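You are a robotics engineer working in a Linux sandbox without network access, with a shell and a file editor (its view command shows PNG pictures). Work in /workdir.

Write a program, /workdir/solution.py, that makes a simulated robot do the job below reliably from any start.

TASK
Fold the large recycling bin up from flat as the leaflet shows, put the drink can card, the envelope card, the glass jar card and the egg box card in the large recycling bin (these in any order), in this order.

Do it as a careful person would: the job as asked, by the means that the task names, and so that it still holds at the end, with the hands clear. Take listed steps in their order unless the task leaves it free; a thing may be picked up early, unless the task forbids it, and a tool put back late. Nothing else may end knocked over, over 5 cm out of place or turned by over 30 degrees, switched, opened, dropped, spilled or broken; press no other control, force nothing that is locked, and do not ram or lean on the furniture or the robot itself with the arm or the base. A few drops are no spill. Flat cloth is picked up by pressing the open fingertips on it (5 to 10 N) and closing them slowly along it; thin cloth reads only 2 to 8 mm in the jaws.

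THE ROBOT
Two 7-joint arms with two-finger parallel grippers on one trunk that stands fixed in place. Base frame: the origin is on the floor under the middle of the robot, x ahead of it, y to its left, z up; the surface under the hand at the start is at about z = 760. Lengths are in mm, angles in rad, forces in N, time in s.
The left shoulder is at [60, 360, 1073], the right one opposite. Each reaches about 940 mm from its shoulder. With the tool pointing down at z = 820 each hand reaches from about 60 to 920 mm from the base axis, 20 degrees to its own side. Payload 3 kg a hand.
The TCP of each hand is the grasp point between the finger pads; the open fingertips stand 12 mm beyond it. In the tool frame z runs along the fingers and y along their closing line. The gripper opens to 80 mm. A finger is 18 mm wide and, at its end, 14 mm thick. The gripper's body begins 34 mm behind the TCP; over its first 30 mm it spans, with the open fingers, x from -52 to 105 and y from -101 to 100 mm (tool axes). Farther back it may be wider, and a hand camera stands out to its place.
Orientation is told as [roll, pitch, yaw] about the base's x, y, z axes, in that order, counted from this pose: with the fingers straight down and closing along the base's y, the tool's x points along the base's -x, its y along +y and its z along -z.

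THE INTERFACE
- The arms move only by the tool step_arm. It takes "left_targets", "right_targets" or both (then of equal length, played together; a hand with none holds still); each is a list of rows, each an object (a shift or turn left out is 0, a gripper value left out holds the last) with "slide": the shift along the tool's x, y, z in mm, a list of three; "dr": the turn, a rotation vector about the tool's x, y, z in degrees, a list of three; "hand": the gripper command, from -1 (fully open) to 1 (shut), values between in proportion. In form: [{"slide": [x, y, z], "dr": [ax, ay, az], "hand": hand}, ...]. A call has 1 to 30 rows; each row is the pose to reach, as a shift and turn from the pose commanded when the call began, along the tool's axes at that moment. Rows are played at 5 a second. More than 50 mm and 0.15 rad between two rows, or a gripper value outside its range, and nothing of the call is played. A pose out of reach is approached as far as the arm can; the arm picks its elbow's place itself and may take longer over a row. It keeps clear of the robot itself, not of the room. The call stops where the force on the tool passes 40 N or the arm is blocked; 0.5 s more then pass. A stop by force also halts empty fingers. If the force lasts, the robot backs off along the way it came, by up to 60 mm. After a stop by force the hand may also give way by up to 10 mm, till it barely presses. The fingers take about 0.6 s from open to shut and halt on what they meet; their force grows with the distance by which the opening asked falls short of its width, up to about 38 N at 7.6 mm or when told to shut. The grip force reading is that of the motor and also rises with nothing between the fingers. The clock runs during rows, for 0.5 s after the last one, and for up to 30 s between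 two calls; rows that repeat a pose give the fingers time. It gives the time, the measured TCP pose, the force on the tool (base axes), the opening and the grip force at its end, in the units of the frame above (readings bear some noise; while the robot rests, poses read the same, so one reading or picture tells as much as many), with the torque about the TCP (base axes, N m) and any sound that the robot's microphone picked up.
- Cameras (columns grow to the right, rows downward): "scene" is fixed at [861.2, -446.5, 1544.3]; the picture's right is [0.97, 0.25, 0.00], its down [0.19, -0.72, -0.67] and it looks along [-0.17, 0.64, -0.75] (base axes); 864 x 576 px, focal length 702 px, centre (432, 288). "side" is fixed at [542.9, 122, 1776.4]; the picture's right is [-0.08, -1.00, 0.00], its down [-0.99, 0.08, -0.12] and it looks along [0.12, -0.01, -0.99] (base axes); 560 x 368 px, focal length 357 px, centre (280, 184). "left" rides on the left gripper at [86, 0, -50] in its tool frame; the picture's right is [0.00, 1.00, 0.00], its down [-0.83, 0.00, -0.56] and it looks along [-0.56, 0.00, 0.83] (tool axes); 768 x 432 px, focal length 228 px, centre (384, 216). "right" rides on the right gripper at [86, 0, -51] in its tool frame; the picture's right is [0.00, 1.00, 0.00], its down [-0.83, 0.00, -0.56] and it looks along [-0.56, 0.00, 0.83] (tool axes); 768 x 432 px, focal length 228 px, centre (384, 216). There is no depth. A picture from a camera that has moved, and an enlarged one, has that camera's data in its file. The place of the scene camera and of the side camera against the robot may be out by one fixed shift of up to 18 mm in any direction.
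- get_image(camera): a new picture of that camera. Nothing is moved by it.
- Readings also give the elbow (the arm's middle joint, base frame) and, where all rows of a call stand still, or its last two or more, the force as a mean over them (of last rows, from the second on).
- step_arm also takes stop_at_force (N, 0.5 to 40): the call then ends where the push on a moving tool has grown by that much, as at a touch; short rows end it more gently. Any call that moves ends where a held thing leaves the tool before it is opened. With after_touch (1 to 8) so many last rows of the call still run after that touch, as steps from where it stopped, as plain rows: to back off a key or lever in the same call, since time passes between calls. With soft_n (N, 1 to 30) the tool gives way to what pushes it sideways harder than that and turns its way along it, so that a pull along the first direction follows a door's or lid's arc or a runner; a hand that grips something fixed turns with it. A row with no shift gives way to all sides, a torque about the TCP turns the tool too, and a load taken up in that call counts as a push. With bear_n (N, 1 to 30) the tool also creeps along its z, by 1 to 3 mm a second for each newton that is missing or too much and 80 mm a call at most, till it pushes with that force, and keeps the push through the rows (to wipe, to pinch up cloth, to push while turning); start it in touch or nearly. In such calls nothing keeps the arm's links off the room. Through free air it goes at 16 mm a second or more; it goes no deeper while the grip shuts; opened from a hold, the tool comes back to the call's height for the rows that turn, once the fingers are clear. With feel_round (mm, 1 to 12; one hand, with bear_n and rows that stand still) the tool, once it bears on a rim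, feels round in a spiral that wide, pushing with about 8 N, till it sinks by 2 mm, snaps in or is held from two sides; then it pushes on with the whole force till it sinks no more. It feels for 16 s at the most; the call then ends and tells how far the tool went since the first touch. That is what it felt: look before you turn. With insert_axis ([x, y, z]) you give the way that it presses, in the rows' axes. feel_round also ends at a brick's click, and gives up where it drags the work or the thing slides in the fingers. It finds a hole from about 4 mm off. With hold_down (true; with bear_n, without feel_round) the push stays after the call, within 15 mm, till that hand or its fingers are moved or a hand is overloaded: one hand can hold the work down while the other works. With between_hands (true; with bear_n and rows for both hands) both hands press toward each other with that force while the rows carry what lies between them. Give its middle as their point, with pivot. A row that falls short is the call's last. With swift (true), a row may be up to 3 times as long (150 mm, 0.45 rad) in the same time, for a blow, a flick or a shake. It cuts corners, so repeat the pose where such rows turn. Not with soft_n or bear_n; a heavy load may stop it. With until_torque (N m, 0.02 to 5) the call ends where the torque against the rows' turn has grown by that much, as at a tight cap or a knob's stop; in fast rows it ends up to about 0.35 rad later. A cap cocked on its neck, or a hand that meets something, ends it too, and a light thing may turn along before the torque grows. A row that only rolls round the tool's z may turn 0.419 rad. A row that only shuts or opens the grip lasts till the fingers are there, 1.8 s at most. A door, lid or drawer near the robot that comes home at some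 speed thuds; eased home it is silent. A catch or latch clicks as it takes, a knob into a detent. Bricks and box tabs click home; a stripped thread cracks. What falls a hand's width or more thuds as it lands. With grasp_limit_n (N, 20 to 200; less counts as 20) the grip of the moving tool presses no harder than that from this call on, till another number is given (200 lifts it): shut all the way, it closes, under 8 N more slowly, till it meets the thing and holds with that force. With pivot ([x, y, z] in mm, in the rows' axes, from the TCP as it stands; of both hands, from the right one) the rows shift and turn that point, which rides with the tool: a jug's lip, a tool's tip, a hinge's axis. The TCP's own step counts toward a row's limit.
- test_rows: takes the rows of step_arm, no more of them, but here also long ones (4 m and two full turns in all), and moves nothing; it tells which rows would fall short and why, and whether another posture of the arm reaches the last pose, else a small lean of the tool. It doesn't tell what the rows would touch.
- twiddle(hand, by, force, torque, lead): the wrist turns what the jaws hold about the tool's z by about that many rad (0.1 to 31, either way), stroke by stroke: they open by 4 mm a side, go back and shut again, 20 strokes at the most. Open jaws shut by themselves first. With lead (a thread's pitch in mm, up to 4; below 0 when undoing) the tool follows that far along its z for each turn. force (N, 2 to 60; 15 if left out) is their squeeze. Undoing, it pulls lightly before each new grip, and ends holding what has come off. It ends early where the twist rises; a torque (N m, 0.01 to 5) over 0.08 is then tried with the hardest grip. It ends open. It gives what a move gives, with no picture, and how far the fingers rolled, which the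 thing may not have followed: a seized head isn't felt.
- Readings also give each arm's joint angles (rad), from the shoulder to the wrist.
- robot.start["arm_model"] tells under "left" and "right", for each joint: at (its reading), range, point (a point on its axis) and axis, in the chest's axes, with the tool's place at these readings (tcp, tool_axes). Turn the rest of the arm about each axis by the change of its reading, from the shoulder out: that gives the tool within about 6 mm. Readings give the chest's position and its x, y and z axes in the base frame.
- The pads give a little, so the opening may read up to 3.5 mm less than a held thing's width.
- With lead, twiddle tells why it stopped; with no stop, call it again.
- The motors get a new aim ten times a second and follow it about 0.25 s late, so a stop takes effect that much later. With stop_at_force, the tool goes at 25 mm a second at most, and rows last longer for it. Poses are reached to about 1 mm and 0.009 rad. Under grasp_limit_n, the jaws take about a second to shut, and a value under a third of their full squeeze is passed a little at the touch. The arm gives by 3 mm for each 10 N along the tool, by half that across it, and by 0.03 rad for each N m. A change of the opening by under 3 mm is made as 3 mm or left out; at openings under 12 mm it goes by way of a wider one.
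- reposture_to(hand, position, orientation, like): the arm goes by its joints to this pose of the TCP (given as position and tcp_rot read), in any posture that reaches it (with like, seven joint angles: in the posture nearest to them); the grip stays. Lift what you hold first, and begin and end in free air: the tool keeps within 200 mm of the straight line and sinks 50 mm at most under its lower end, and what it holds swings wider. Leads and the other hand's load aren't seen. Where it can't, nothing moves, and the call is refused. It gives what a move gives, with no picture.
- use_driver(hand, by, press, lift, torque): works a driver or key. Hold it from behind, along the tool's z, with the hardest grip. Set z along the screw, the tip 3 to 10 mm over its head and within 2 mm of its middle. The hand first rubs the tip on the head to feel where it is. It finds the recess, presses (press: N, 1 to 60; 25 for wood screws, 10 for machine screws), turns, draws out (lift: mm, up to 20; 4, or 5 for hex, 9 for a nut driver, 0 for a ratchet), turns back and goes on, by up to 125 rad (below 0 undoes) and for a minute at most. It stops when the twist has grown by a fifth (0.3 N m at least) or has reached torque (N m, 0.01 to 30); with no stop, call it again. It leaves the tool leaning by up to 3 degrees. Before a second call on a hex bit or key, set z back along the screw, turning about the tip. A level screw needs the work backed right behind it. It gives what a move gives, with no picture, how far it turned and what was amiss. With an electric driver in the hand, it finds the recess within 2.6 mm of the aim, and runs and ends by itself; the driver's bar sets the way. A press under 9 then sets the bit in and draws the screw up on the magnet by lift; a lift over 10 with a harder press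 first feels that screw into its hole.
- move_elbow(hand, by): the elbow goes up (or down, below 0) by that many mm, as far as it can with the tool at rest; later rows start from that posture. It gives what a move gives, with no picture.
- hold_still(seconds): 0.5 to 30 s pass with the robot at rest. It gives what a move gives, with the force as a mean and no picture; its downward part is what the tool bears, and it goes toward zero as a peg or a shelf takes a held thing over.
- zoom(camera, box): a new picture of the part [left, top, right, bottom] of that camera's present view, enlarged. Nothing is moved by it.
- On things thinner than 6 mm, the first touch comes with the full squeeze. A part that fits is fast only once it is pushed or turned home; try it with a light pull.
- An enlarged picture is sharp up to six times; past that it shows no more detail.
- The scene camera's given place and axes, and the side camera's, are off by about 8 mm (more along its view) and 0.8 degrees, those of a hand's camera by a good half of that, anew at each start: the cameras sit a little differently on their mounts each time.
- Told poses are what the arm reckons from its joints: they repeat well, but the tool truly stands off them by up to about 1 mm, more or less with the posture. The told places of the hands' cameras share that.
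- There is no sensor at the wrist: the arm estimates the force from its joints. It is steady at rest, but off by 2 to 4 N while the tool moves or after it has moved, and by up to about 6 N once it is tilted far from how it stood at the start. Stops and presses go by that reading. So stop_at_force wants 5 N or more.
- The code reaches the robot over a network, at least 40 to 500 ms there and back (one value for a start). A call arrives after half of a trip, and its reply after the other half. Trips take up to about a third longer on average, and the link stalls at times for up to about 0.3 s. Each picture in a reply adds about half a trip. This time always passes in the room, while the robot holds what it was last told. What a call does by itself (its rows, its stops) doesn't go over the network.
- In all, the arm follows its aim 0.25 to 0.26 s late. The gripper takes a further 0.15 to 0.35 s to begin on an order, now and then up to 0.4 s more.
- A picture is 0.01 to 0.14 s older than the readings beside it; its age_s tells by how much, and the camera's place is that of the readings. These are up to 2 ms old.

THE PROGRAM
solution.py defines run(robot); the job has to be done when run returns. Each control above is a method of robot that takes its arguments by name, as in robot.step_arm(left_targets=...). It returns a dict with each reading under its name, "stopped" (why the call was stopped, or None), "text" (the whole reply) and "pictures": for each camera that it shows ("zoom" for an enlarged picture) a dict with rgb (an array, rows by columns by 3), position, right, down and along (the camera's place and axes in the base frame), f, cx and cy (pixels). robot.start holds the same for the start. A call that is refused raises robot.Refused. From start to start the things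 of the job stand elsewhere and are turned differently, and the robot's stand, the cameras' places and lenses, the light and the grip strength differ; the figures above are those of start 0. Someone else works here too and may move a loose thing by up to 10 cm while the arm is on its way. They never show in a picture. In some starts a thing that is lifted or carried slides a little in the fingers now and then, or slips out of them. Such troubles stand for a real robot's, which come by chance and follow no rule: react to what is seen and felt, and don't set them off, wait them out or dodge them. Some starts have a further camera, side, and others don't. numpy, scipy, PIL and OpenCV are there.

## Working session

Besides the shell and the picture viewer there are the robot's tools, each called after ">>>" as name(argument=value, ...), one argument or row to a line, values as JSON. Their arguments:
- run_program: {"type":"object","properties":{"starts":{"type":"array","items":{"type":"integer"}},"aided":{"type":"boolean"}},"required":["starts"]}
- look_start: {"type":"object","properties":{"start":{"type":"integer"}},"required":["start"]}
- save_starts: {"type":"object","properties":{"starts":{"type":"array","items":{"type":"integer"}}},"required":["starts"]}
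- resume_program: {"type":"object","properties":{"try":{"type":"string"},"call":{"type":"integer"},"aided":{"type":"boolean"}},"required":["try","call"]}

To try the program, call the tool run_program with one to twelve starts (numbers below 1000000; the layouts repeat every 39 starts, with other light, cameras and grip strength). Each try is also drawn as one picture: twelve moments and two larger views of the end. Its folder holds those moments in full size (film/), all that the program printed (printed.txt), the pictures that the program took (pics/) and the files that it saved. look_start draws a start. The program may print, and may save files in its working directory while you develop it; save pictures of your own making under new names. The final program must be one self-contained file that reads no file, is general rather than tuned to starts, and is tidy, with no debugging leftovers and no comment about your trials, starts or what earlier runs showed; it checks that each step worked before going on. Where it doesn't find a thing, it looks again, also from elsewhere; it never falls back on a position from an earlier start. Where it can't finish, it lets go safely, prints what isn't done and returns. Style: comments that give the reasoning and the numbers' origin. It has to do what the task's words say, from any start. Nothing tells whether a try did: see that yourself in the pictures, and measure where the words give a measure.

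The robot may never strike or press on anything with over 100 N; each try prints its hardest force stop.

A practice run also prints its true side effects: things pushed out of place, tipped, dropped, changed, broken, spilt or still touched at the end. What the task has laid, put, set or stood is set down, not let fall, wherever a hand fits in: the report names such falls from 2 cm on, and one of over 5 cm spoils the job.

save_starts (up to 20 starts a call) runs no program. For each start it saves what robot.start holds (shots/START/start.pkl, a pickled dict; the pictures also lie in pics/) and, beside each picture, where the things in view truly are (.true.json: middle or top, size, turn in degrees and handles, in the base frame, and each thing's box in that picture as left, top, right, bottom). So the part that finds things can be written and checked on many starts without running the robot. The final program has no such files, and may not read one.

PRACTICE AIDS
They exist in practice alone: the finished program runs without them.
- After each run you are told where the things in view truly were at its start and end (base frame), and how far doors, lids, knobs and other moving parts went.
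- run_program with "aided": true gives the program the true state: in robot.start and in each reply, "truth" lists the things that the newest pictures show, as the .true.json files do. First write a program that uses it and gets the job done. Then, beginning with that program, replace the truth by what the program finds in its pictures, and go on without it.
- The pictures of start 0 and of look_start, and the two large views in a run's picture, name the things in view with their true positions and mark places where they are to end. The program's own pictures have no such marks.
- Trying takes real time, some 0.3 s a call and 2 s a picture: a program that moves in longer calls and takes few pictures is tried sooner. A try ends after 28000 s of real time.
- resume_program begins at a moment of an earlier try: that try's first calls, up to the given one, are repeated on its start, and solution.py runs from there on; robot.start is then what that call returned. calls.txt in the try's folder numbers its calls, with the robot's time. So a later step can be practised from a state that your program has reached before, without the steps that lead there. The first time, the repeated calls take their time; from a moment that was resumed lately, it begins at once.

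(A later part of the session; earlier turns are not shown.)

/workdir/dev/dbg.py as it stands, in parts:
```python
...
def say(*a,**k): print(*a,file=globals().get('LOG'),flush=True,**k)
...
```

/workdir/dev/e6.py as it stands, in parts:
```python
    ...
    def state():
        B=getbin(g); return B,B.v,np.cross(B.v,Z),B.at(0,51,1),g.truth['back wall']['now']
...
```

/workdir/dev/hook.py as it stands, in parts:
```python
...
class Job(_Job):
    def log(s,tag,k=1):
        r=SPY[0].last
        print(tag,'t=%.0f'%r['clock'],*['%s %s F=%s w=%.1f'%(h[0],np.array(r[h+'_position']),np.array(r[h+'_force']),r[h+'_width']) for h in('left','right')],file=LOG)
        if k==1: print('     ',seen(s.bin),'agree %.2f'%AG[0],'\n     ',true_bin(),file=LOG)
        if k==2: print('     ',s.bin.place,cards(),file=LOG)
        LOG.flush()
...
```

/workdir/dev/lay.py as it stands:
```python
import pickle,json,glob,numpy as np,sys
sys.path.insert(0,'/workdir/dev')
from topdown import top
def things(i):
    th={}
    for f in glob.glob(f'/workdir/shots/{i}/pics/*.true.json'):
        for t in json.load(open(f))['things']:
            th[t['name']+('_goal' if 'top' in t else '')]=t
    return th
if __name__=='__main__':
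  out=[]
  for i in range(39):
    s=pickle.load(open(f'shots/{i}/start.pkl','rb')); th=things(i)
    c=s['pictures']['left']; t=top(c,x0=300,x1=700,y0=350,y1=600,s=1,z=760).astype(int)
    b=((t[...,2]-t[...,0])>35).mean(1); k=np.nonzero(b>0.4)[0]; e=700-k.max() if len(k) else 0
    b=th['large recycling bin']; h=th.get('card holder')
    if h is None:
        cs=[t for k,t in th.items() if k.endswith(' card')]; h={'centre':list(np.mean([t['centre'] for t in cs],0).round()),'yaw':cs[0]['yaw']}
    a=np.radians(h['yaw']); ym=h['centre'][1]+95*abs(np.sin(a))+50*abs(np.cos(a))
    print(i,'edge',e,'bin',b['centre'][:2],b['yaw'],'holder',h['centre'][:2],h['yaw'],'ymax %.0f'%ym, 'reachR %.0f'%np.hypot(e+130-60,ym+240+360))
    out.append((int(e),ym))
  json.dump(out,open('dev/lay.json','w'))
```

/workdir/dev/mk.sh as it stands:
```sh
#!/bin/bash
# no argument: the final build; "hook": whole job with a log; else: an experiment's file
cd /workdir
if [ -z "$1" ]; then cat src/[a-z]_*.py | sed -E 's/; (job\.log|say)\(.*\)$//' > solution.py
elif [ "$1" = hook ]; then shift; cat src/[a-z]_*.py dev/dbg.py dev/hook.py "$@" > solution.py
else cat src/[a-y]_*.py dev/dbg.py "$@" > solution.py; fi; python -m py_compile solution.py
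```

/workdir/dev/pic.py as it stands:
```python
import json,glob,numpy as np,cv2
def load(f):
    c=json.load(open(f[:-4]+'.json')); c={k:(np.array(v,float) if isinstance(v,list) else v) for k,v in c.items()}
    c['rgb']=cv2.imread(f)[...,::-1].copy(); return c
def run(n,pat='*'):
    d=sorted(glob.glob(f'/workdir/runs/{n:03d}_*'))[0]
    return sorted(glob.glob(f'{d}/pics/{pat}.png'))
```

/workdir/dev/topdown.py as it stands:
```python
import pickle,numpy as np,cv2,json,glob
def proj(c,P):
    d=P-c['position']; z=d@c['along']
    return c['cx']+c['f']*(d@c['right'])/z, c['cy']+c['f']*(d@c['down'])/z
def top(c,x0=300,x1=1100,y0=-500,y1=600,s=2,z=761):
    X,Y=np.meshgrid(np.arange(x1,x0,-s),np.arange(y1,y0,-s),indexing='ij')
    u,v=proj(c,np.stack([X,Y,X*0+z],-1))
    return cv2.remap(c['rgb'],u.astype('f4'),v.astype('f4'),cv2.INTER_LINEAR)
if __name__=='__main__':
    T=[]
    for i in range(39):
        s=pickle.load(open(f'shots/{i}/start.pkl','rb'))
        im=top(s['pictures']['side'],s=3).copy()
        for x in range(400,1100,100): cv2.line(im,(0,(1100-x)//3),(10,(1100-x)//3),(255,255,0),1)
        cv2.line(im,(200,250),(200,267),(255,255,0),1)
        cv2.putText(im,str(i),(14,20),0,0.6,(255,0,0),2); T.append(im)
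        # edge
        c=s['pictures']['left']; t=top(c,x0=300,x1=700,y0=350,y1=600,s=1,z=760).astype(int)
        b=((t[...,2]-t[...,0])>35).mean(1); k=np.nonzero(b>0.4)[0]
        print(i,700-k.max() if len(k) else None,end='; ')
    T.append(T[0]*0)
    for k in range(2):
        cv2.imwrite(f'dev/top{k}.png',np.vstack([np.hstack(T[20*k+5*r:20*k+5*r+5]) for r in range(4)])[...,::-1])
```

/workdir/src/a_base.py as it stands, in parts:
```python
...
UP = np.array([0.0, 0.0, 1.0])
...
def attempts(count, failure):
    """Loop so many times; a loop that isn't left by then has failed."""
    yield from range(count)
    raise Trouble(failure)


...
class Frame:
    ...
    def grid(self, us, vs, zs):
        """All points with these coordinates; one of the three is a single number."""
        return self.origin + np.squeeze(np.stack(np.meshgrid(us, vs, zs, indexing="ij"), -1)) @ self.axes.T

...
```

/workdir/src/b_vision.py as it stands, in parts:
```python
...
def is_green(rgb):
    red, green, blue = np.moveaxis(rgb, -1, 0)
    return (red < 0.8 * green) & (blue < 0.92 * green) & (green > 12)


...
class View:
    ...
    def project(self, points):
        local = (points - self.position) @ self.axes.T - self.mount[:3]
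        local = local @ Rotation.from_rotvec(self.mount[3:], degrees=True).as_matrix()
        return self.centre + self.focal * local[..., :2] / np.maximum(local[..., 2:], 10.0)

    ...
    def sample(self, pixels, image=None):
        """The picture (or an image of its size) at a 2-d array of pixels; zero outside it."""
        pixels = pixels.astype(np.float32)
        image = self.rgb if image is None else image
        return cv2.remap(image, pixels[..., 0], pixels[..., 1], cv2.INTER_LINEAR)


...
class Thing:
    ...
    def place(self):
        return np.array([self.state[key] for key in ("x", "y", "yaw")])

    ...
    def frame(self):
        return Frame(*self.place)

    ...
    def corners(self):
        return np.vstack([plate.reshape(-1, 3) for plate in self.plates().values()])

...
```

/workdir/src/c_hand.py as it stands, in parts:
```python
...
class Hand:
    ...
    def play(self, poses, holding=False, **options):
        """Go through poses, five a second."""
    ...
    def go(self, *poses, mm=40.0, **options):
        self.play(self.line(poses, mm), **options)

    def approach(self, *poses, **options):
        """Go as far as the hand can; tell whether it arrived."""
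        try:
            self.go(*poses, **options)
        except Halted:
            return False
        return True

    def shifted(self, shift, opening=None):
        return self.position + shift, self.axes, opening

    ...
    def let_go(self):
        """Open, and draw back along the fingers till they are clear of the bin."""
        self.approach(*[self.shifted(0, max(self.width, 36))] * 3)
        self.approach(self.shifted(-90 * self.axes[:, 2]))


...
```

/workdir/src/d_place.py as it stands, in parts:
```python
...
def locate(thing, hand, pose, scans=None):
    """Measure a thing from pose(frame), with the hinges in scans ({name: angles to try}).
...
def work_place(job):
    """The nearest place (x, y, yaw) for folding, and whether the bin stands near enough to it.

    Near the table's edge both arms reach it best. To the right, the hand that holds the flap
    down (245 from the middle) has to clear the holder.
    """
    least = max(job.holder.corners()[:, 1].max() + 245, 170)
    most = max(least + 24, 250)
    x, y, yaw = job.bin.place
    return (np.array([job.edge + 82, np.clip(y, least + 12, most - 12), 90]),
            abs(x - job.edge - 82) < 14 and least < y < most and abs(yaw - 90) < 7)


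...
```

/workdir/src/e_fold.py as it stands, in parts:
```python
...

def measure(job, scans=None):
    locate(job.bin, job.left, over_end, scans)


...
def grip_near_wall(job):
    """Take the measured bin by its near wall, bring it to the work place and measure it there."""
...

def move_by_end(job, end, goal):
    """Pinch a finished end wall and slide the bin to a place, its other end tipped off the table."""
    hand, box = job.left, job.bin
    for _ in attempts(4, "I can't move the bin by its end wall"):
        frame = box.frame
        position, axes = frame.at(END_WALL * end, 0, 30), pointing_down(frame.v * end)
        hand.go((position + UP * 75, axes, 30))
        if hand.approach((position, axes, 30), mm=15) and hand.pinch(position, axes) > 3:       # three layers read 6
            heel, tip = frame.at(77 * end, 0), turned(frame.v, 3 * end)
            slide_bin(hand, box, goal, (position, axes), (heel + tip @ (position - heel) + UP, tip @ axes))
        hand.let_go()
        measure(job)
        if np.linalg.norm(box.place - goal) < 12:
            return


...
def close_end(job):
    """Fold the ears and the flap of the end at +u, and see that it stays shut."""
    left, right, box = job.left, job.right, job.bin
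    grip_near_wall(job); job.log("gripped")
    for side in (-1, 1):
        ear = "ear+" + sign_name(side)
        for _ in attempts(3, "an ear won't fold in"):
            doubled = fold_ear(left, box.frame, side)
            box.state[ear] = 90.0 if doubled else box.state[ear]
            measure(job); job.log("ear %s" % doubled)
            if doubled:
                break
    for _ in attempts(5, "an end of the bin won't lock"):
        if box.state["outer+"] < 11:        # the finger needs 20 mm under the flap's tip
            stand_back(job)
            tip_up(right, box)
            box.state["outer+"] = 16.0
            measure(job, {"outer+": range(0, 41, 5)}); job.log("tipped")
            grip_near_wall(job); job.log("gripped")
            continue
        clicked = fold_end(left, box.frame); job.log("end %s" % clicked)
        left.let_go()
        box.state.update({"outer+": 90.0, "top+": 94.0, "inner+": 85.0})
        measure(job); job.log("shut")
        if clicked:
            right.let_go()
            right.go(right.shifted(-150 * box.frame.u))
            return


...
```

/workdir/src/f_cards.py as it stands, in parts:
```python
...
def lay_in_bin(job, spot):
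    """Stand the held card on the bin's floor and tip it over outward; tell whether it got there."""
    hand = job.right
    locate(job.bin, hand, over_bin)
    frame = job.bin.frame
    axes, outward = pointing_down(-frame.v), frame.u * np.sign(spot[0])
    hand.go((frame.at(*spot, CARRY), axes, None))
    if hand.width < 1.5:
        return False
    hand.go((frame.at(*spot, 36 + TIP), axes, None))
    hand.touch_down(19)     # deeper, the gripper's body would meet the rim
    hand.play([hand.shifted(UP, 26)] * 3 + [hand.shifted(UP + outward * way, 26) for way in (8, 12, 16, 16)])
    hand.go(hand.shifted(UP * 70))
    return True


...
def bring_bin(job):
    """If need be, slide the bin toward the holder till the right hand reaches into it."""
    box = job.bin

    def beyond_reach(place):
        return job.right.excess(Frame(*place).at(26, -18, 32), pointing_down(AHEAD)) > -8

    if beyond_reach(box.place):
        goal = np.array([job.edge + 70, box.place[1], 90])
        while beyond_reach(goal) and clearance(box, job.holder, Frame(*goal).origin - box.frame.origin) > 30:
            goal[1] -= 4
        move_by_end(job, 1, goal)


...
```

View /workdir/start0/pics/000_scene.png

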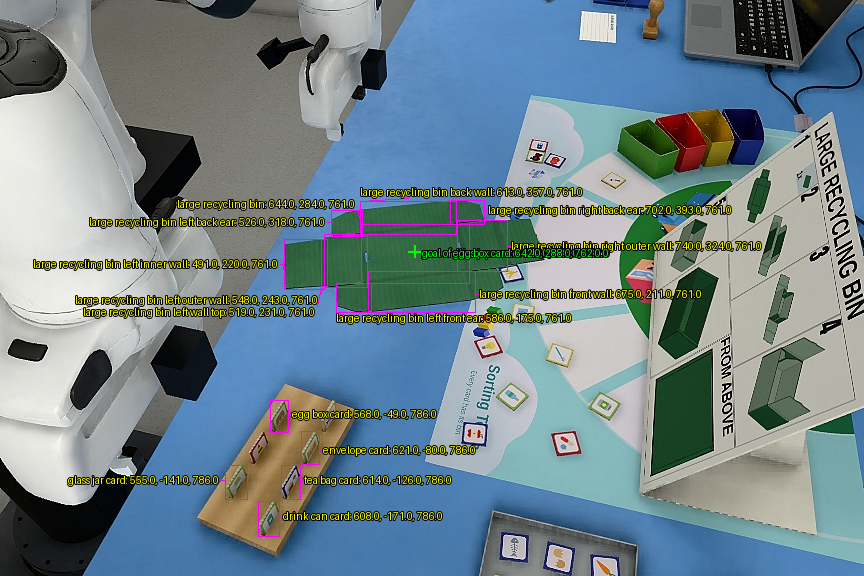

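```bash
cd /workdir; python dev/lay.py | head -45; ls runs/048_start0 runs/048_start0/film; cat dev/v.py
```

```text
0 edge 426 bin [644.0, 284.0] 23.0 holder [np.float64(593.0), np.float64(-113.0)] 82.0 ymax -12 reachR 769
1 edge 426 bin [640.0, 166.0] -124.0 holder [591.0, -112.0] 29.0 ymax -22 reachR 761
2 edge 474 bin [665.0, 274.0] -113.0 holder [664.0, -96.0] 140.0 ymax 3 reachR 812
3 edge 479 bin [624.0, 191.0] 154.0 holder [688.0, -185.0] 55.0 ymax -79 reachR 757
4 edge 503 bin [620.0, 141.0] 146.0 holder [634.0, -219.0] -61.0 ymax -112 reachR 753
5 edge 569 bin [752.0, 119.0] -80.0 holder [702.0, -285.0] 7.0 ymax -224 reachR 742
6 edge 573 bin [770.0, 176.0] 103.0 holder [740.0, -215.0] -149.0 ymax -123 reachR 800
7 edge 442 bin [633.0, 70.0] -144.0 holder [np.float64(530.0), np.float64(-240.0)] 47.0 ymax -136 reachR 691
8 edge 511 bin [668.0, 218.0] 108.0 holder [586.0, -227.0] 114.0 ymax -120 reachR 754
9 edge 433 bin [606.0, 244.0] 94.0 holder [576.0, -113.0] -131.0 ymax -8 reachR 776
10 edge 532 bin [729.0, 167.0] 99.0 holder [716.0, -124.0] 131.0 ymax -19 reachR 836
11 edge 453 bin [520.0, 258.0] 78.0 holder [np.float64(615.0), np.float64(52.0)] 88.0 ymax 149 reachR 913
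12 edge 586 bin [719.0, 66.0] 86.0 holder [707.0, -262.0] -61.0 ymax -155 reachR 793
13 edge 429 bin [636.0, 174.0] 148.0 holder [572.0, -169.0] 117.0 ymax -62 reachR 734
14 edge 517 bin [710.0, 204.0] 114.0 holder [648.0, -272.0] -70.0 ymax -166 reachR 730
15 edge 525 bin [738.0, 172.0] 120.0 holder [677.0, -202.0] -80.0 ymax -100 reachR 777
16 edge 559 bin [722.0, 261.0] -29.0 holder [696.0, -56.0] -100.0 ymax 46 reachR 902
17 edge 463 bin [634.0, 206.0] 89.0 holder [np.float64(646.0), np.float64(-216.0)] -113.0 ymax -109 reachR 725
18 edge 568 bin [730.0, 256.0] -86.0 holder [770.0, -234.0] -36.0 ymax -138 reachR 788
19 edge 524 bin [723.0, 225.0] -86.0 holder [698.0, -45.0] -156.0 ymax 39 reachR 873
20 edge 483 bin [670.0, 137.0] -148.0 holder [613.0, -187.0] -13.0 ymax -117 reachR 734
21 edge 383 bin [589.0, 225.0] -4.0 holder [516.0, -192.0] -12.0 ymax -123 reachR 658
22 edge 514 bin [747.0, 343.0] -46.0 holder [702.0, -91.0] -88.0 ymax 6 reachR 841
23 edge 447 bin [584.0, 58.0] -68.0 holder [np.float64(633.0), np.float64(-250.0)] -103.0 ymax -146 reachR 688
24 edge 488 bin [519.0, 224.0] 78.0 holder [496.0, -121.0] 108.0 ymax -15 reachR 808
25 edge 519 bin [599.0, 113.0] -43.0 holder [571.0, -157.0] 8.0 ymax -94 reachR 776
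26 edge 422 bin [651.0, 183.0] 110.0 holder [594.0, -232.0] -89.0 ymax -136 reachR 676
27 edge 384 bin [559.0, 176.0] 36.0 holder [498.0, -169.0] 73.0 ymax -64 reachR 703
28 edge 479 bin [625.0, 224.0] 68.0 holder [625.0, -81.0] -82.0 ymax 20 reachR 828
29 edge 417 bin [659.0, 117.0] -175.0 holder [598.0, -323.0] -95.0 ymax -224 reachR 615
30 edge 528 bin [681.0, 96.0] -161.0 holder [652.0, -141.0] 127.0 ymax -35 reachR 823
31 edge 481 bin [702.0, 229.0] -180.0 holder [680.0, -72.0] 19.0 ymax 6 reachR 819
32 edge 525 bin [702.0, 213.0] -97.0 holder [646.0, -134.0] -173.0 ymax -73 reachR 795
33 edge 531 bin [743.0, 199.0] 55.0 holder [np.float64(746.0), np.float64(-172.0)] -161.0 ymax -94 reachR 786
34 edge 436 bin [632.0, 364.0] -73.0 holder [571.0, -103.0] 22.0 ymax -21 reachR 769
35 edge 516 bin [736.0, 238.0] 104.0 holder [710.0, -91.0] 147.0 ymax 3 reachR 841
36 edge 436 bin [594.0, 258.0] -92.0 holder [np.float64(534.0), np.float64(-174.0)] 99.0 ymax -72 reachR 731
37 edge 385 bin [573.0, 141.0] 163.0 holder [np.float64(504.0), np.float64(-136.0)] -5.0 ymax -78 reachR 693
38 edge 380 bin [584.0, 306.0] -175.0 holder [585.0, -158.0] 55.0 ymax -52 reachR 709
runs/048_start0:
calls.txt
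film
film.png
log.txt
pics
printed.txt
solution.py

runs/048_start0/film:
00_0s.png
01_25s.png
02_50s.png
03_82s.png
04_109s.png
05_141s.png
06_178s.png
07_226s.png
08_282s.png
09_372s.png
10_464s.png
11_555s.png
import sys,time,pickle,json; sys.path.insert(0,'/workdir/dev')
import glob
for f in sorted(glob.glob('/workdir/src/[a-y]_*.py')): exec(compile(open(f).read(),f,'exec'))
from pic import load; from pic import run as pics
np.set_printoptions(precision=2,suppress=True,linewidth=200)
def draw(th,view,reach=3,s=2):
    im=cv2.resize(view.rgb.astype(np.uint8),None,fx=s,fy=s,interpolation=cv2.INTER_CUBIC)
    w,n,_=th.outline(view)
    if len(w):
        p=view.project(w@th.corners()); o=th.edge_offsets(view,p,n,reach)
        for q,k in zip(p,o):
            cv2.circle(im,tuple(np.round((q+.5)*s-.5).astype(int)),1,(255,255,0) if abs(k)<1.6 else (255,0,0),-1)
    return im[...,::-1]
def grid(ims,cols,path='/workdir/dev/t.png'):
    ims=list(ims)+[ims[0]*0]*(-len(ims)%cols)
    cv2.imwrite(path,np.vstack([np.hstack(ims[i:i+cols]) for i in range(0,len(ims),cols)]))
```

```bash
cd /workdir; cat runs/048_start0/log.txt | tail -32 | cut -c1-330; tail -30 runs/048_start0/calls.txt | cut -c1-250
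```

```text
      true [509.0, 265.0, 761.0] -90.0 0 bw=90 fw=90 lbe=92 lfe=-13 rbe=90 rfe=90 riw=84 row=90 rwt=95
ear True t=336 l [509.3 375.1 910.5] F=[-1.4 -0.9 -0.9] w=80.0 r [458.9 214.7 804.5] F=[ 1.1 -0.1  1.6] w=1.6
      x=508.9 y=264.7 yaw=89.9 wall-=91.3 ear--=90.0 ear+-=90.0 outer-=90.0 top-=94.0 inner-=85.0 wall+=90.9 ear-+=90.0 ear++=90.0 agree 0.91 
      true [509.0, 265.0, 761.0] -90.0 0 bw=90 fw=90 lbe=92 lfe=92 rbe=90 rfe=90 riw=84 row=90 rwt=95
tipped t=347 l [508.9 375.9 910. ] F=[-0.5  0.4  0.3] w=80.0 r [459.  214.8 804.8] F=[ 2.5 -0.1  1.2] w=29.6
      x=508.7 y=265.9 yaw=90.0 wall-=91.0 ear--=90.0 ear+-=90.0 outer-=90.0 top-=94.0 inner-=85.0 wall+=91.3 ear-+=90.0 ear++=90.0 outer+=15.5 agree 0.92 
      true [509.0, 265.0, 761.0] -90.0 0 bw=90 fw=90 lbe=91 lfe=92 rbe=90 rfe=90 riw=84 row=90 rwt=95
gripped t=352 l [509.1 376.  910.3] F=[-1.6 -0.1 -0.3] w=80.0 r [457.  215.5 805. ] F=[1.9 0.6 1.3] w=1.6
      x=506.9 y=265.8 yaw=90.1 wall-=91.3 ear--=90.0 ear+-=90.0 outer-=90.0 top-=94.0 inner-=85.0 wall+=92.5 ear-+=90.0 ear++=90.0 outer+=15.6 agree 0.91 
      true [507.0, 265.0, 761.0] -90.0 0 bw=90 fw=90 lbe=91 lfe=92 rbe=90 rfe=90 riw=84 row=90 rwt=95
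  [heard click t=374]
end True t=374 l [507.9 339.2 783.9] F=[-0.5  1.8 15.1] w=12.0 r [456.8 216.2 804.9] F=[3.4 2.7 1.7] w=1.6
      x=506.9 y=265.8 yaw=90.1 wall-=91.3 ear--=90.0 ear+-=90.0 outer-=90.0 top-=94.0 inner-=85.0 wall+=92.5 ear-+=90.0 ear++=90.0 outer+=15.6 agree 0.91 
      true [507.0, 266.0, 761.0] -90.0 0 fw=90 lbe=90 lfe=90 liw=83 low=90 lwt=96 rfe=89 riw=84 row=90 rwt=95
shut t=381 l [506.8 375.3 909.8] F=[ 0.1 -1.1 -1. ] w=80.0 r [456.7 216.  805. ] F=[2.5 1.1 0.6] w=1.6
      x=506.9 y=266.2 yaw=90.2 wall-=90.8 ear--=90.0 ear+-=90.0 outer-=90.0 top-=94.0 inner-=85.0 wall+=92.4 ear-+=90.0 ear++=90.0 outer+=90.0 top+=94.0 inner+=85.0 agree 0.91 
      true [507.0, 266.0, 761.0] -90.0 0 bw=89 fw=90 liw=83 low=90 lwt=96 rbe=89 rfe=89 riw=84 row=90 rwt=95
brought t=406 l [499.8 360.8 911. ] F=[-1.6 -2.2 -0.7] w=79.8 r [ 369.4 -520.  1041.4] F=[ 3.1  0.8 -0.6] w=35.6
      x=500.2 y=250.7 yaw=90.2 wall-=90.5 ear--=90.0 ear+-=90.0 outer-=90.0 top-=94.0 inner-=85.0 wall+=92.6 ear-+=90.0 ear++=90.0 outer+=90.0 top+=94.0 inner+=85.0 agree 0.97 
      true [501.0, 250.0, 761.0] -90.0 0 bw=89 fw=90 lbe=89 lfe=89 liw=84 low=90 lwt=95 riw=84 row=90 rwt=95
share 0.00 share 0.00 share 0.00 share 0.00 share 0.00 share 0.00 share 0.00 share 0.17 share 0.02 share 0.18 share 0.00 share 0.17 share 0.00 share 0.16 taken True t=449 l [ 370.5  519.9 1039.7] F=[-0.9 -0.1  1.2] w=79.8 r [ 606.8 -171.5  862.3] F=[1.  1.  0.6] w=2.1
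laid True 1.77 t=464 l [ 370.1  519.8 1039.9] F=[-0.6  0.8  0.3] w=79.8 r [456.1 250.9 881.6] F=[1.8 1.  1.3] w=26.1
      [500.7 251.2  89.9] drink[519, 277, 763, 180] envel[621, -80, 786, 90] glass[555, -140, 786, 90] egg b[568, -49, 786, 90]
taken True t=476 l [ 370.5  519.8 1039.7] F=[-0.4  0.9  1.1] w=79.8 r [620.7 -80.6 862.3] F=[ 2.9  1.5 -0.8] w=2.3
laid True 2.26 t=492 l [ 370.4  519.8 1039.7] F=[-1.1  1.4  0.4] w=79.8 r [456.1 251.2 881.8] F=[2.9 1.6 0.7] w=26.3
      [501.3 251.1  89.9] drink[519, 277, 763, 180] envel[519, 223, 763, 0] glass[555, -141, 786, 90] egg b[568, -50, 786, 90]
taken True t=504 l [ 370.4  519.8 1039.7] F=[-1.3  1.2  1.2] w=79.8 r [ 555.7 -140.9  862.4] F=[ 2.9 -0.2 -0.1] w=2.3
laid True 4.04 t=519 l [ 370.3  519.9 1039.7] F=[ 0.3 -0.7  0.3] w=79.8 r [455.3 251.6 882.7] F=[1.8 1.4 0.1] w=26.3
      [501.4 251.4  89.8] drink[520, 277, 763, 180] envel[519, 223, 763, 0] glass[483, 278, 763, 180] egg b[568, -50, 786, 90]
taken True t=532 l [ 370.4  519.9 1039.7] F=[-0.9 -0.5  0.5] w=79.8 r [569.1 -49.6 862. ] F=[1.4 0.3 0.3] w=2.3
laid True 4.74 t=547 l [ 370.4  519.8 1039.7] F=[-0.2  0.4 -0.6] w=79.8 r [457.  251.3 882.7] F=[3.6 1.1 1. ] w=26.3
      [501.4 251.2  89.8] drink[520, 277, 763, 180] envel[520, 223, 763, 0] glass[483, 278, 763, 180] egg b[484, 241, 777, 90]
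234 501.9 s step_arm
235 503.1 s step_arm
236 504.3 s step_arm
237 508.0 s step_arm
238 508.3 s get_image
239 509.8 s step_arm
240 511.0 s step_arm
241 514.7 s step_arm
242 516.9 s step_arm
243 518.1 s step_arm
244 519.4 s step_arm
245 519.8 s get_image
246 523.8 s step_arm
247 524.2 s get_image
248 526.3 s step_arm
249 528.4 s step_arm
250 530.0 s step_arm
251 531.2 s step_arm
252 532.4 s step_arm
253 536.1 s step_arm
254 536.4 s get_image
255 537.8 s step_arm
256 539.0 s step_arm
257 542.7 s step_arm
258 544.9 s step_arm
259 546.1 s step_arm
260 547.4 s step_arm
261 547.7 s get_image
262 554.0 s step_arm
263 555.2 s step_arm
```

```bash
cd /workdir; cat runs/048_start11/log.txt | cut -c1-260 | tail -40; cat runs/048_start16/log.txt | cut -c1-260 | tail -14
```

```text
survey 378 702 t=12 l [517.  212.8 970. ] F=[ 1.5  0.4 -1.1] w=0.0 r [ 479.7 -299.7 1040.2] F=[ 1.6  0.9 -0.1] w=0.0
      x=519.8 y=258.8 yaw=78.0 agree 0.96 
      true [520.0, 258.0, 761.0] 78.0 0 
t=12 x=519.8 y=258.8 yaw=78.0 -> drag [-47.9 122.1   0. ]
t=24 x=484.6 y=360.5 yaw=74.9 -> swing 15.126711851417113
t=35 x=464.1 y=357.7 yaw=89.0 -> drag [-5.  16.9  0. ]
held t=66 l [462.4 482.9 910.1] F=[ 2.6  0.2 -1.1] w=79.5 r [458.9 221.7 774.2] F=[-4.  -8.1 25.3] w=75.9
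      x=461.5 y=373.5 yaw=88.8 agree 0.96 
      true [462.0, 373.0, 761.0] 89.0 0 
  [t=70 left hand out of reach, approached as far as the arm can: row 8 (row 8: the arm would meet the other arm; short by 19.0 mm and 0.0 rad)]
wall+ t=76 l [463.9 484.5 911.4] F=[-0.4 -1.9  0.6] w=79.9 r [459.1 222.  774.2] F=[-2.9 -4.6 23.8] w=75.9
      x=462.1 y=374.1 yaw=88.8 wall+=1.6 ear++=-13.0 ear-+=-13.0 agree 0.85 
      true [462.0, 373.0, 761.0] 89.0 0 
  [t=80 left hand out of reach, approached as far as the arm can: row 8 (row 8: the arm would meet the other arm; short by 25.0 mm and 0.0 rad)]
wall+ t=85 l [465.3 484.7 910.2] F=[-0.4 -1.5 -1.4] w=79.9 r [459.2 222.3 774.2] F=[-3.7 -5.6 25.4] w=75.9
      x=462.2 y=373.9 yaw=88.9 wall+=2.0 ear++=-13.0 ear-+=-13.0 agree 0.84 
      true [462.0, 373.0, 761.0] 89.0 0 
  [t=89 left hand out of reach, approached as far as the arm can: row 8 (row 8: the arm would meet the other arm; short by 19.0 mm and 0.0 rad)]
  [t=92 left hand out of reach, approached as far as the arm can: row 1 (row 1: joint 4 at its end (1 is at the shoulder); short by 25.0 mm and 0.0 rad)]
wall+ t=95 l [464.  483.1 910.9] F=[ 0.6 -0.6 -1.9] w=79.9 r [459.6 222.5 774.2] F=[-2.2 -4.7 25.1] w=75.9
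      x=462.4 y=374.0 yaw=88.8 wall+=1.9 ear++=-13.0 ear-+=-13.0 agree 0.85 
      true [463.0, 373.0, 761.0] 89.0 0 
      x=656.9 y=311.2 yaw=88.3 wall-=91.4 ear--=90.0 ear+-=90.0 outer-=90.0 top-=94.0 inner-=85.0 wall+=93.0 ear-+=90.0 ear++=90.0 outer+=15.3 agree 0.88 
      true [657.0, 309.0, 762.0] 89.0 1 bw=91 fw=90 lbe=90 lfe=89 liw=87 low=90 lwt=92 rbe=91 rfe=91
  [STOP t=308 stopped in row 4 (left hand): the held thing left the tool; the commanded pose i]
  [heard click t=313]
end True t=313 l [659.8 384.4 785.1] F=[-3.1 -1.9 15.2] w=12.1 r [605.5 264.4 804.4] F=[1.  3.  1.8] w=1.5
      x=656.9 y=311.2 yaw=88.3 wall-=91.4 ear--=90.0 ear+-=90.0 outer-=90.0 top-=94.0 inner-=85.0 wall+=93.0 ear-+=90.0 ear++=90.0 outer+=15.3 agree 0.88 
      true [657.0, 310.0, 761.0] 89.0 0 bw=90 lbe=89 liw=87 low=90 lwt=92 rbe=89 rfe=89 riw=84 row=90 rwt=95
shut t=319 l [660.4 420.7 910.3] F=[-1.5  0.8 -0.4] w=80.1 r [605.8 263.3 804. ] F=[-0.6  0.4  1.6] w=1.5
      x=657.2 y=312.0 yaw=88.1 wall-=92.9 ear--=90.0 ear+-=90.0 outer-=90.0 top-=94.0 inner-=85.0 wall+=93.0 ear-+=90.0 ear++=90.0 outer+=90.0 top+=94.0 inner+=85.0 agree 0.93 
      true [657.0, 309.0, 761.0] 89.0 0 bw=90 fw=90 lbe=89 lfe=89 liw=87 low=90 lwt=92 rbe=90 row=90 rwt=95
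brought t=343 l [649.  269.9 909.6] F=[-1.7  0.6  0. ] w=80.1 r [ 371.8 -520.9 1040.9] F=[ 0.1 -2.   0.5] w=35.6
      x=649.0 y=161.8 yaw=89.8 wall-=93.1 ear--=90.0 ear+-=90.0 outer-=90.0 top-=94.0 inner-=85.0 wall+=93.0 ear-+=90.0 ear++=90.0 outer+=90.0 top+=94.0 inner+=85.0 agree 0.99 
      true [649.0, 159.0, 761.0] 90.0 0 bw=90 fw=90 liw=87 low=90 lwt=92 rbe=89 rfe=89 riw=85 row=90 rwt=94
share 0.19 share 0.02 share 0.17 share 0.00 share 0.20 share 0.00 share 0.17 taken True t=373 l [ 369.2  518.7 1039.8] F=[-1.4  1.3 -0.9] w=80.1 r [679.4  14.5 861.7] F=[ 1.3 -0.8 -0.1] w=2.2
```

View /workdir/runs/048_start0/film.png

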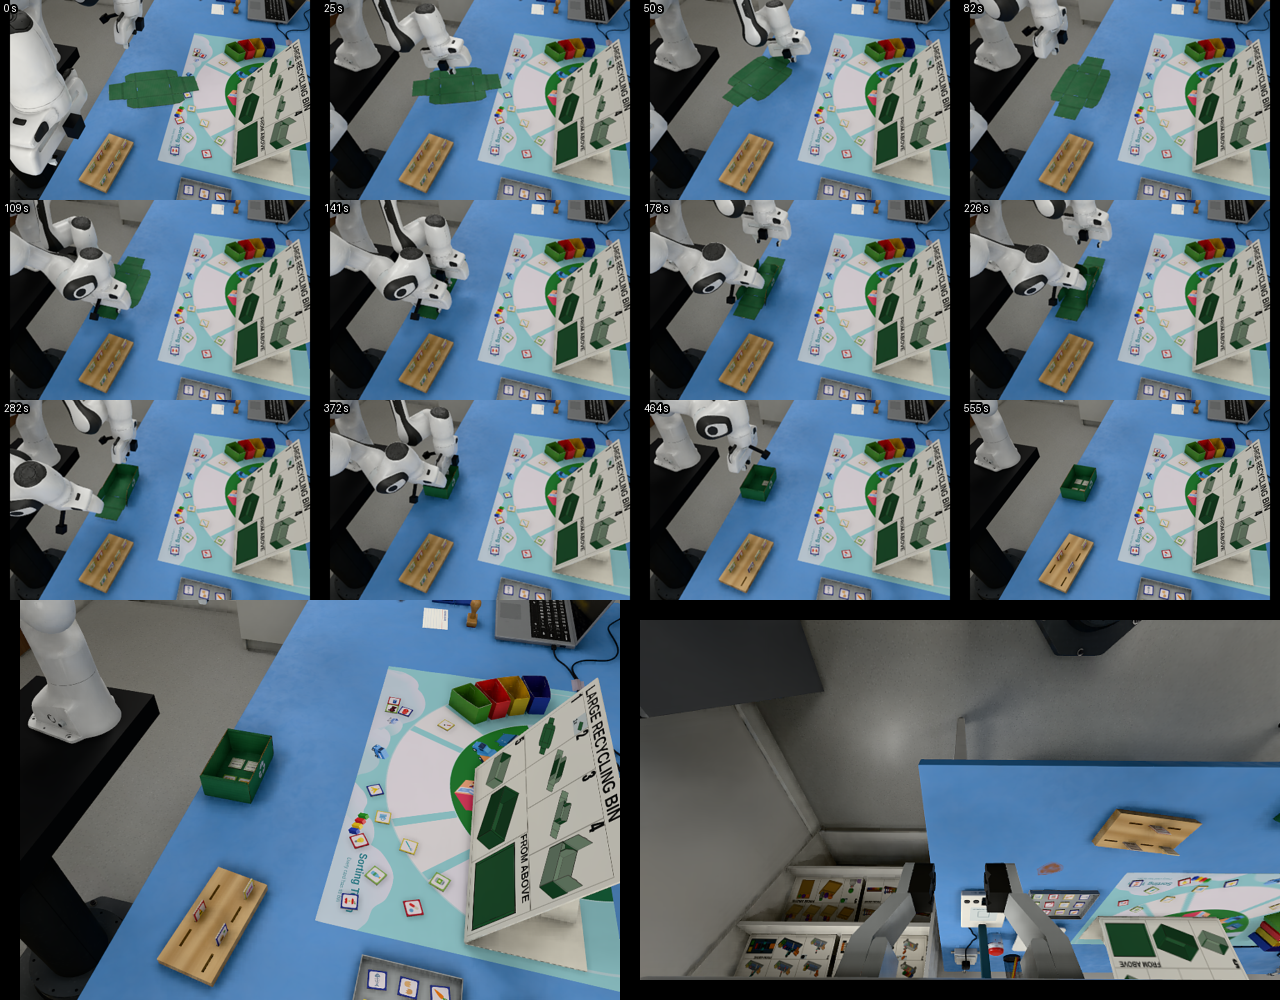

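```bash
cd /workdir; ls runs/048_start0/pics | grep png | tail -22; cat dev/pic.py; python - <<'E'
import cv2,glob,numpy as np
fs=sorted(glob.glob('runs/048_start0/pics/*.png'))
z=[f for f in fs if 'zoom' in f]; print(z)
a=[cv2.imread(f) for f in z[:2]+[fs[-1],fs[-3]]]
a=[cv2.resize(x,(768,432)) for x in a]
cv2.imwrite('dev/t.png',np.vstack([np.hstack(a[:2]),np.hstack(a[2:])]))
E
```

```text
197_left.png
210_left.png
223_left.png
226_right.png
229_right.png
231_right.png
233_right.png
234_zoom.png
236_right.png
237_zoom.png
240_right.png
247_right.png
255_right.png
257_right.png
264_right.png
272_right.png
274_right.png
281_right.png
289_right.png
291_right.png
298_right.png
306_right.png
import json,glob,numpy as np,cv2
def load(f):
    c=json.load(open(f[:-4]+'.json')); c={k:(np.array(v,float) if isinstance(v,list) else v) for k,v in c.items()}
    c['rgb']=cv2.imread(f)[...,::-1].copy(); return c
def run(n,pat='*'):
    d=sorted(glob.glob(f'/workdir/runs/{n:03d}_*'))[0]
    return sorted(glob.glob(f'{d}/pics/{pat}.png'))
['runs/048_start0/pics/234_zoom.png', 'runs/048_start0/pics/237_zoom.png']
```

View /workdir/dev/t.png

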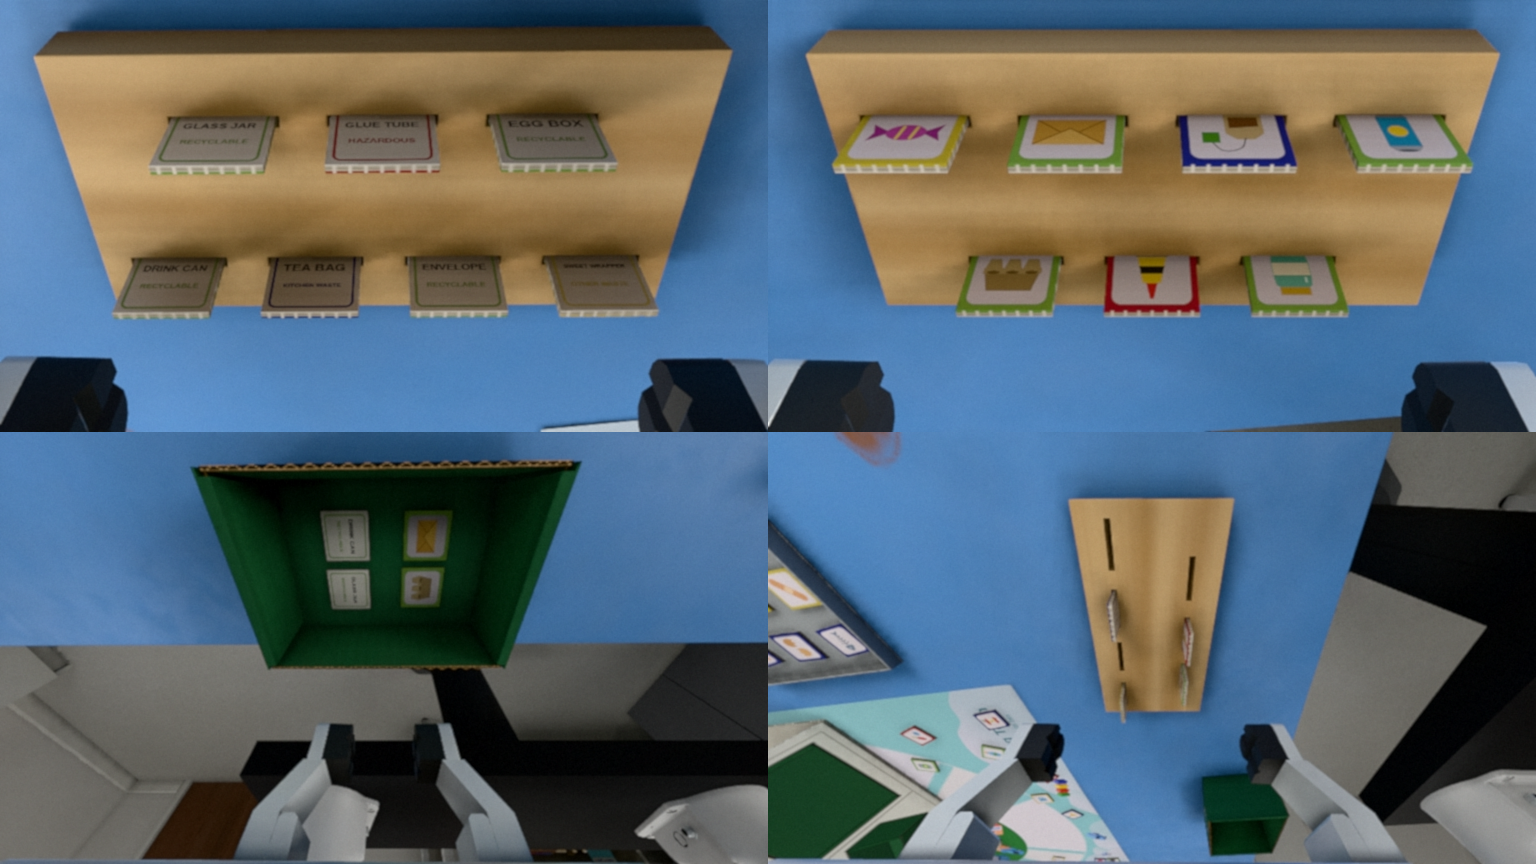

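```bash
cd /workdir; ls runs/048_start0/pics | tail -8; cat runs/048_start0/pics/306_right.json; echo; python - <<'E'
import cv2,numpy as np,json,glob
for f in glob.glob('runs/048_start0/pics/306*true*'):
    for t in json.load(open(f)):
        if 'card' in t['name']: print(t)
a=cv2.imread('runs/048_start0/pics/306_right.png')[50:200,280:500]
b=cv2.imread('runs/048_start0/film/11_555s.png'); print(b.shape)
b=b[150:300,220:440]
cv2.imwrite('dev/t.png',cv2.resize(np.hstack([a,b]),None,fx=3.4,fy=3.4,interpolation=cv2.INTER_CUBIC))
E
```

```text
289_right.json
289_right.png
291_right.json
291_right.png
298_right.json
298_right.png
306_right.json
306_right.png
{"position": [541.9, 251.2, 933.7], "right": [-0.0062, -1.0, -0.0009], "down": [-0.8292, 0.0046, 0.559], "along": [-0.559, 0.0042, -0.8291], "f": 228.3, "cx": 384.0, "cy": 216.0, "age_s": 0.041}
(400, 640, 3)
```

View /workdir/dev/t.png

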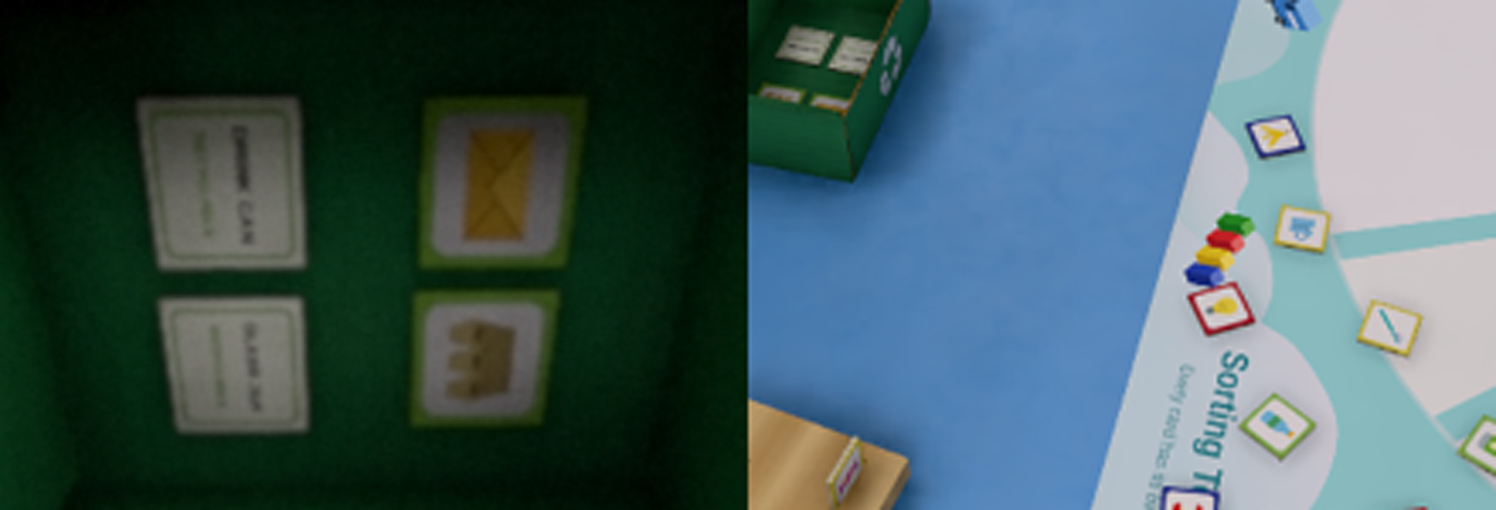

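```bash
cd /workdir; python - <<'E'
import re
def sub(f,a,b,n=1):
    s=open(f).read(); assert s.count(a)>=1,(f,a); open(f,'w').write(s.replace(a,b) if n==0 else s.replace(a,b,n))
sub('src/d_place.py','''    Near the table's edge both arms reach it best. To the right, the hand that holds the flap
    down (245 from the middle) has to clear the holder.
    """
    least = max(job.holder.corners()[:, 1].max() + 245, 170)
    most = max(least + 24, 250)
    x, y, yaw = job.bin.place
    return (np.array([job.edge + 82, np.clip(y, least + 12, most - 12), 90]),
            abs(x - job.edge - 82) < 14 and least < y < most and abs(yaw - 90) < 7)
''','''    At 82 from the table's edge the near wall overhangs it, and both arms reach best. Where that
    would cramp the left arm, the bin goes to 140, with room for a finger on the table beside it.
    To the right, the hand that holds the flap down (245 from the middle) has to clear the holder.
    """
    ahead = job.edge + (82 if job.edge > 430 else 140)
    least = max(job.holder.corners()[:, 1].max() + 245, 170)
    most = max(least + 24, 250)
    x, y, yaw = job.bin.place
    return (np.array([ahead, np.clip(y, least + 12, most - 12), 90]),
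            abs(x - ahead) < 14 and least < y < most and abs(yaw - 90) < 7)
''')
sub('src/e_fold.py','''def measure(job, scans=None):
    locate(job.bin, job.left, over_end, scans)
''','''def measure(job, scans=None):
    return locate(job.bin, job.left, over_end, scans)
''')
sub('src/e_fold.py','''    for _ in attempts(5, "an end of the bin won't lock"):
''','''    seen_shut = False
    for _ in attempts(6, "an end of the bin won't lock"):
''')
sub('src/e_fold.py','''        box.state.update({"outer+": 90.0, "top+": 94.0, "inner+": 85.0})
        measure(job); job.log("shut")
        if clicked:
            right.let_go()
            right.go(right.shifted(-150 * box.frame.u))
            return
''','''        shut = end_is_shut(job); job.log("shut %s" % shut)
        if shut and (clicked or seen_shut):     # a tab that is home already doesn't click again
            right.let_go()
            right.approach(right.shifted(-150 * box.frame.u))
            return
        seen_shut = shut
        grip_near_wall(job)
''')
sub('src/e_fold.py','''def move_by_end(job''','''def end_is_shut(job):
    """Look at the end at +u. Unlocked, its flap springs out over the table and is measured there."""
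    box = job.bin
    box.state.update({"outer+": 90.0, "top+": 94.0, "inner+": 85.0})
    view = measure(job)
    beyond = view.sample(view.project(box.frame.grid(np.arange(86, 100), np.arange(-30, 31), 0))); say("beyond %.2f" % is_green(beyond).mean())
    if is_green(beyond).mean() < 0.5:
        return True
    box.state.update({"outer+": 20.0, "top+": 20.0, "inner+": 15.0})
    measure(job, {hinge: range(0, 91, 10) for hinge in ("outer+", "top+", "inner+")})
    return False


def move_by_end(job''')
sub('src/f_cards.py','''    hand.play([hand.shifted(UP, 26)] * 3 + [hand.shifted(UP + outward * way, 26) for way in (8, 12, 16, 16)])
    hand.go(hand.shifted(UP * 70))
''','''    hand.approach(*[hand.shifted(UP + outward * way, 26) for way in (0, 0, 0, 8, 12, 16, 16)])
    hand.approach(hand.shifted(UP * 70))
''')
sub('src/f_cards.py','job.edge + 70, box.place[1], 90','job.edge + 64, box.place[1], 90')
sub('src/f_cards.py','box.frame.origin) > 30:','box.frame.origin) > 22:')
E
dev/mk.sh hook
```

```text
(no output)
```

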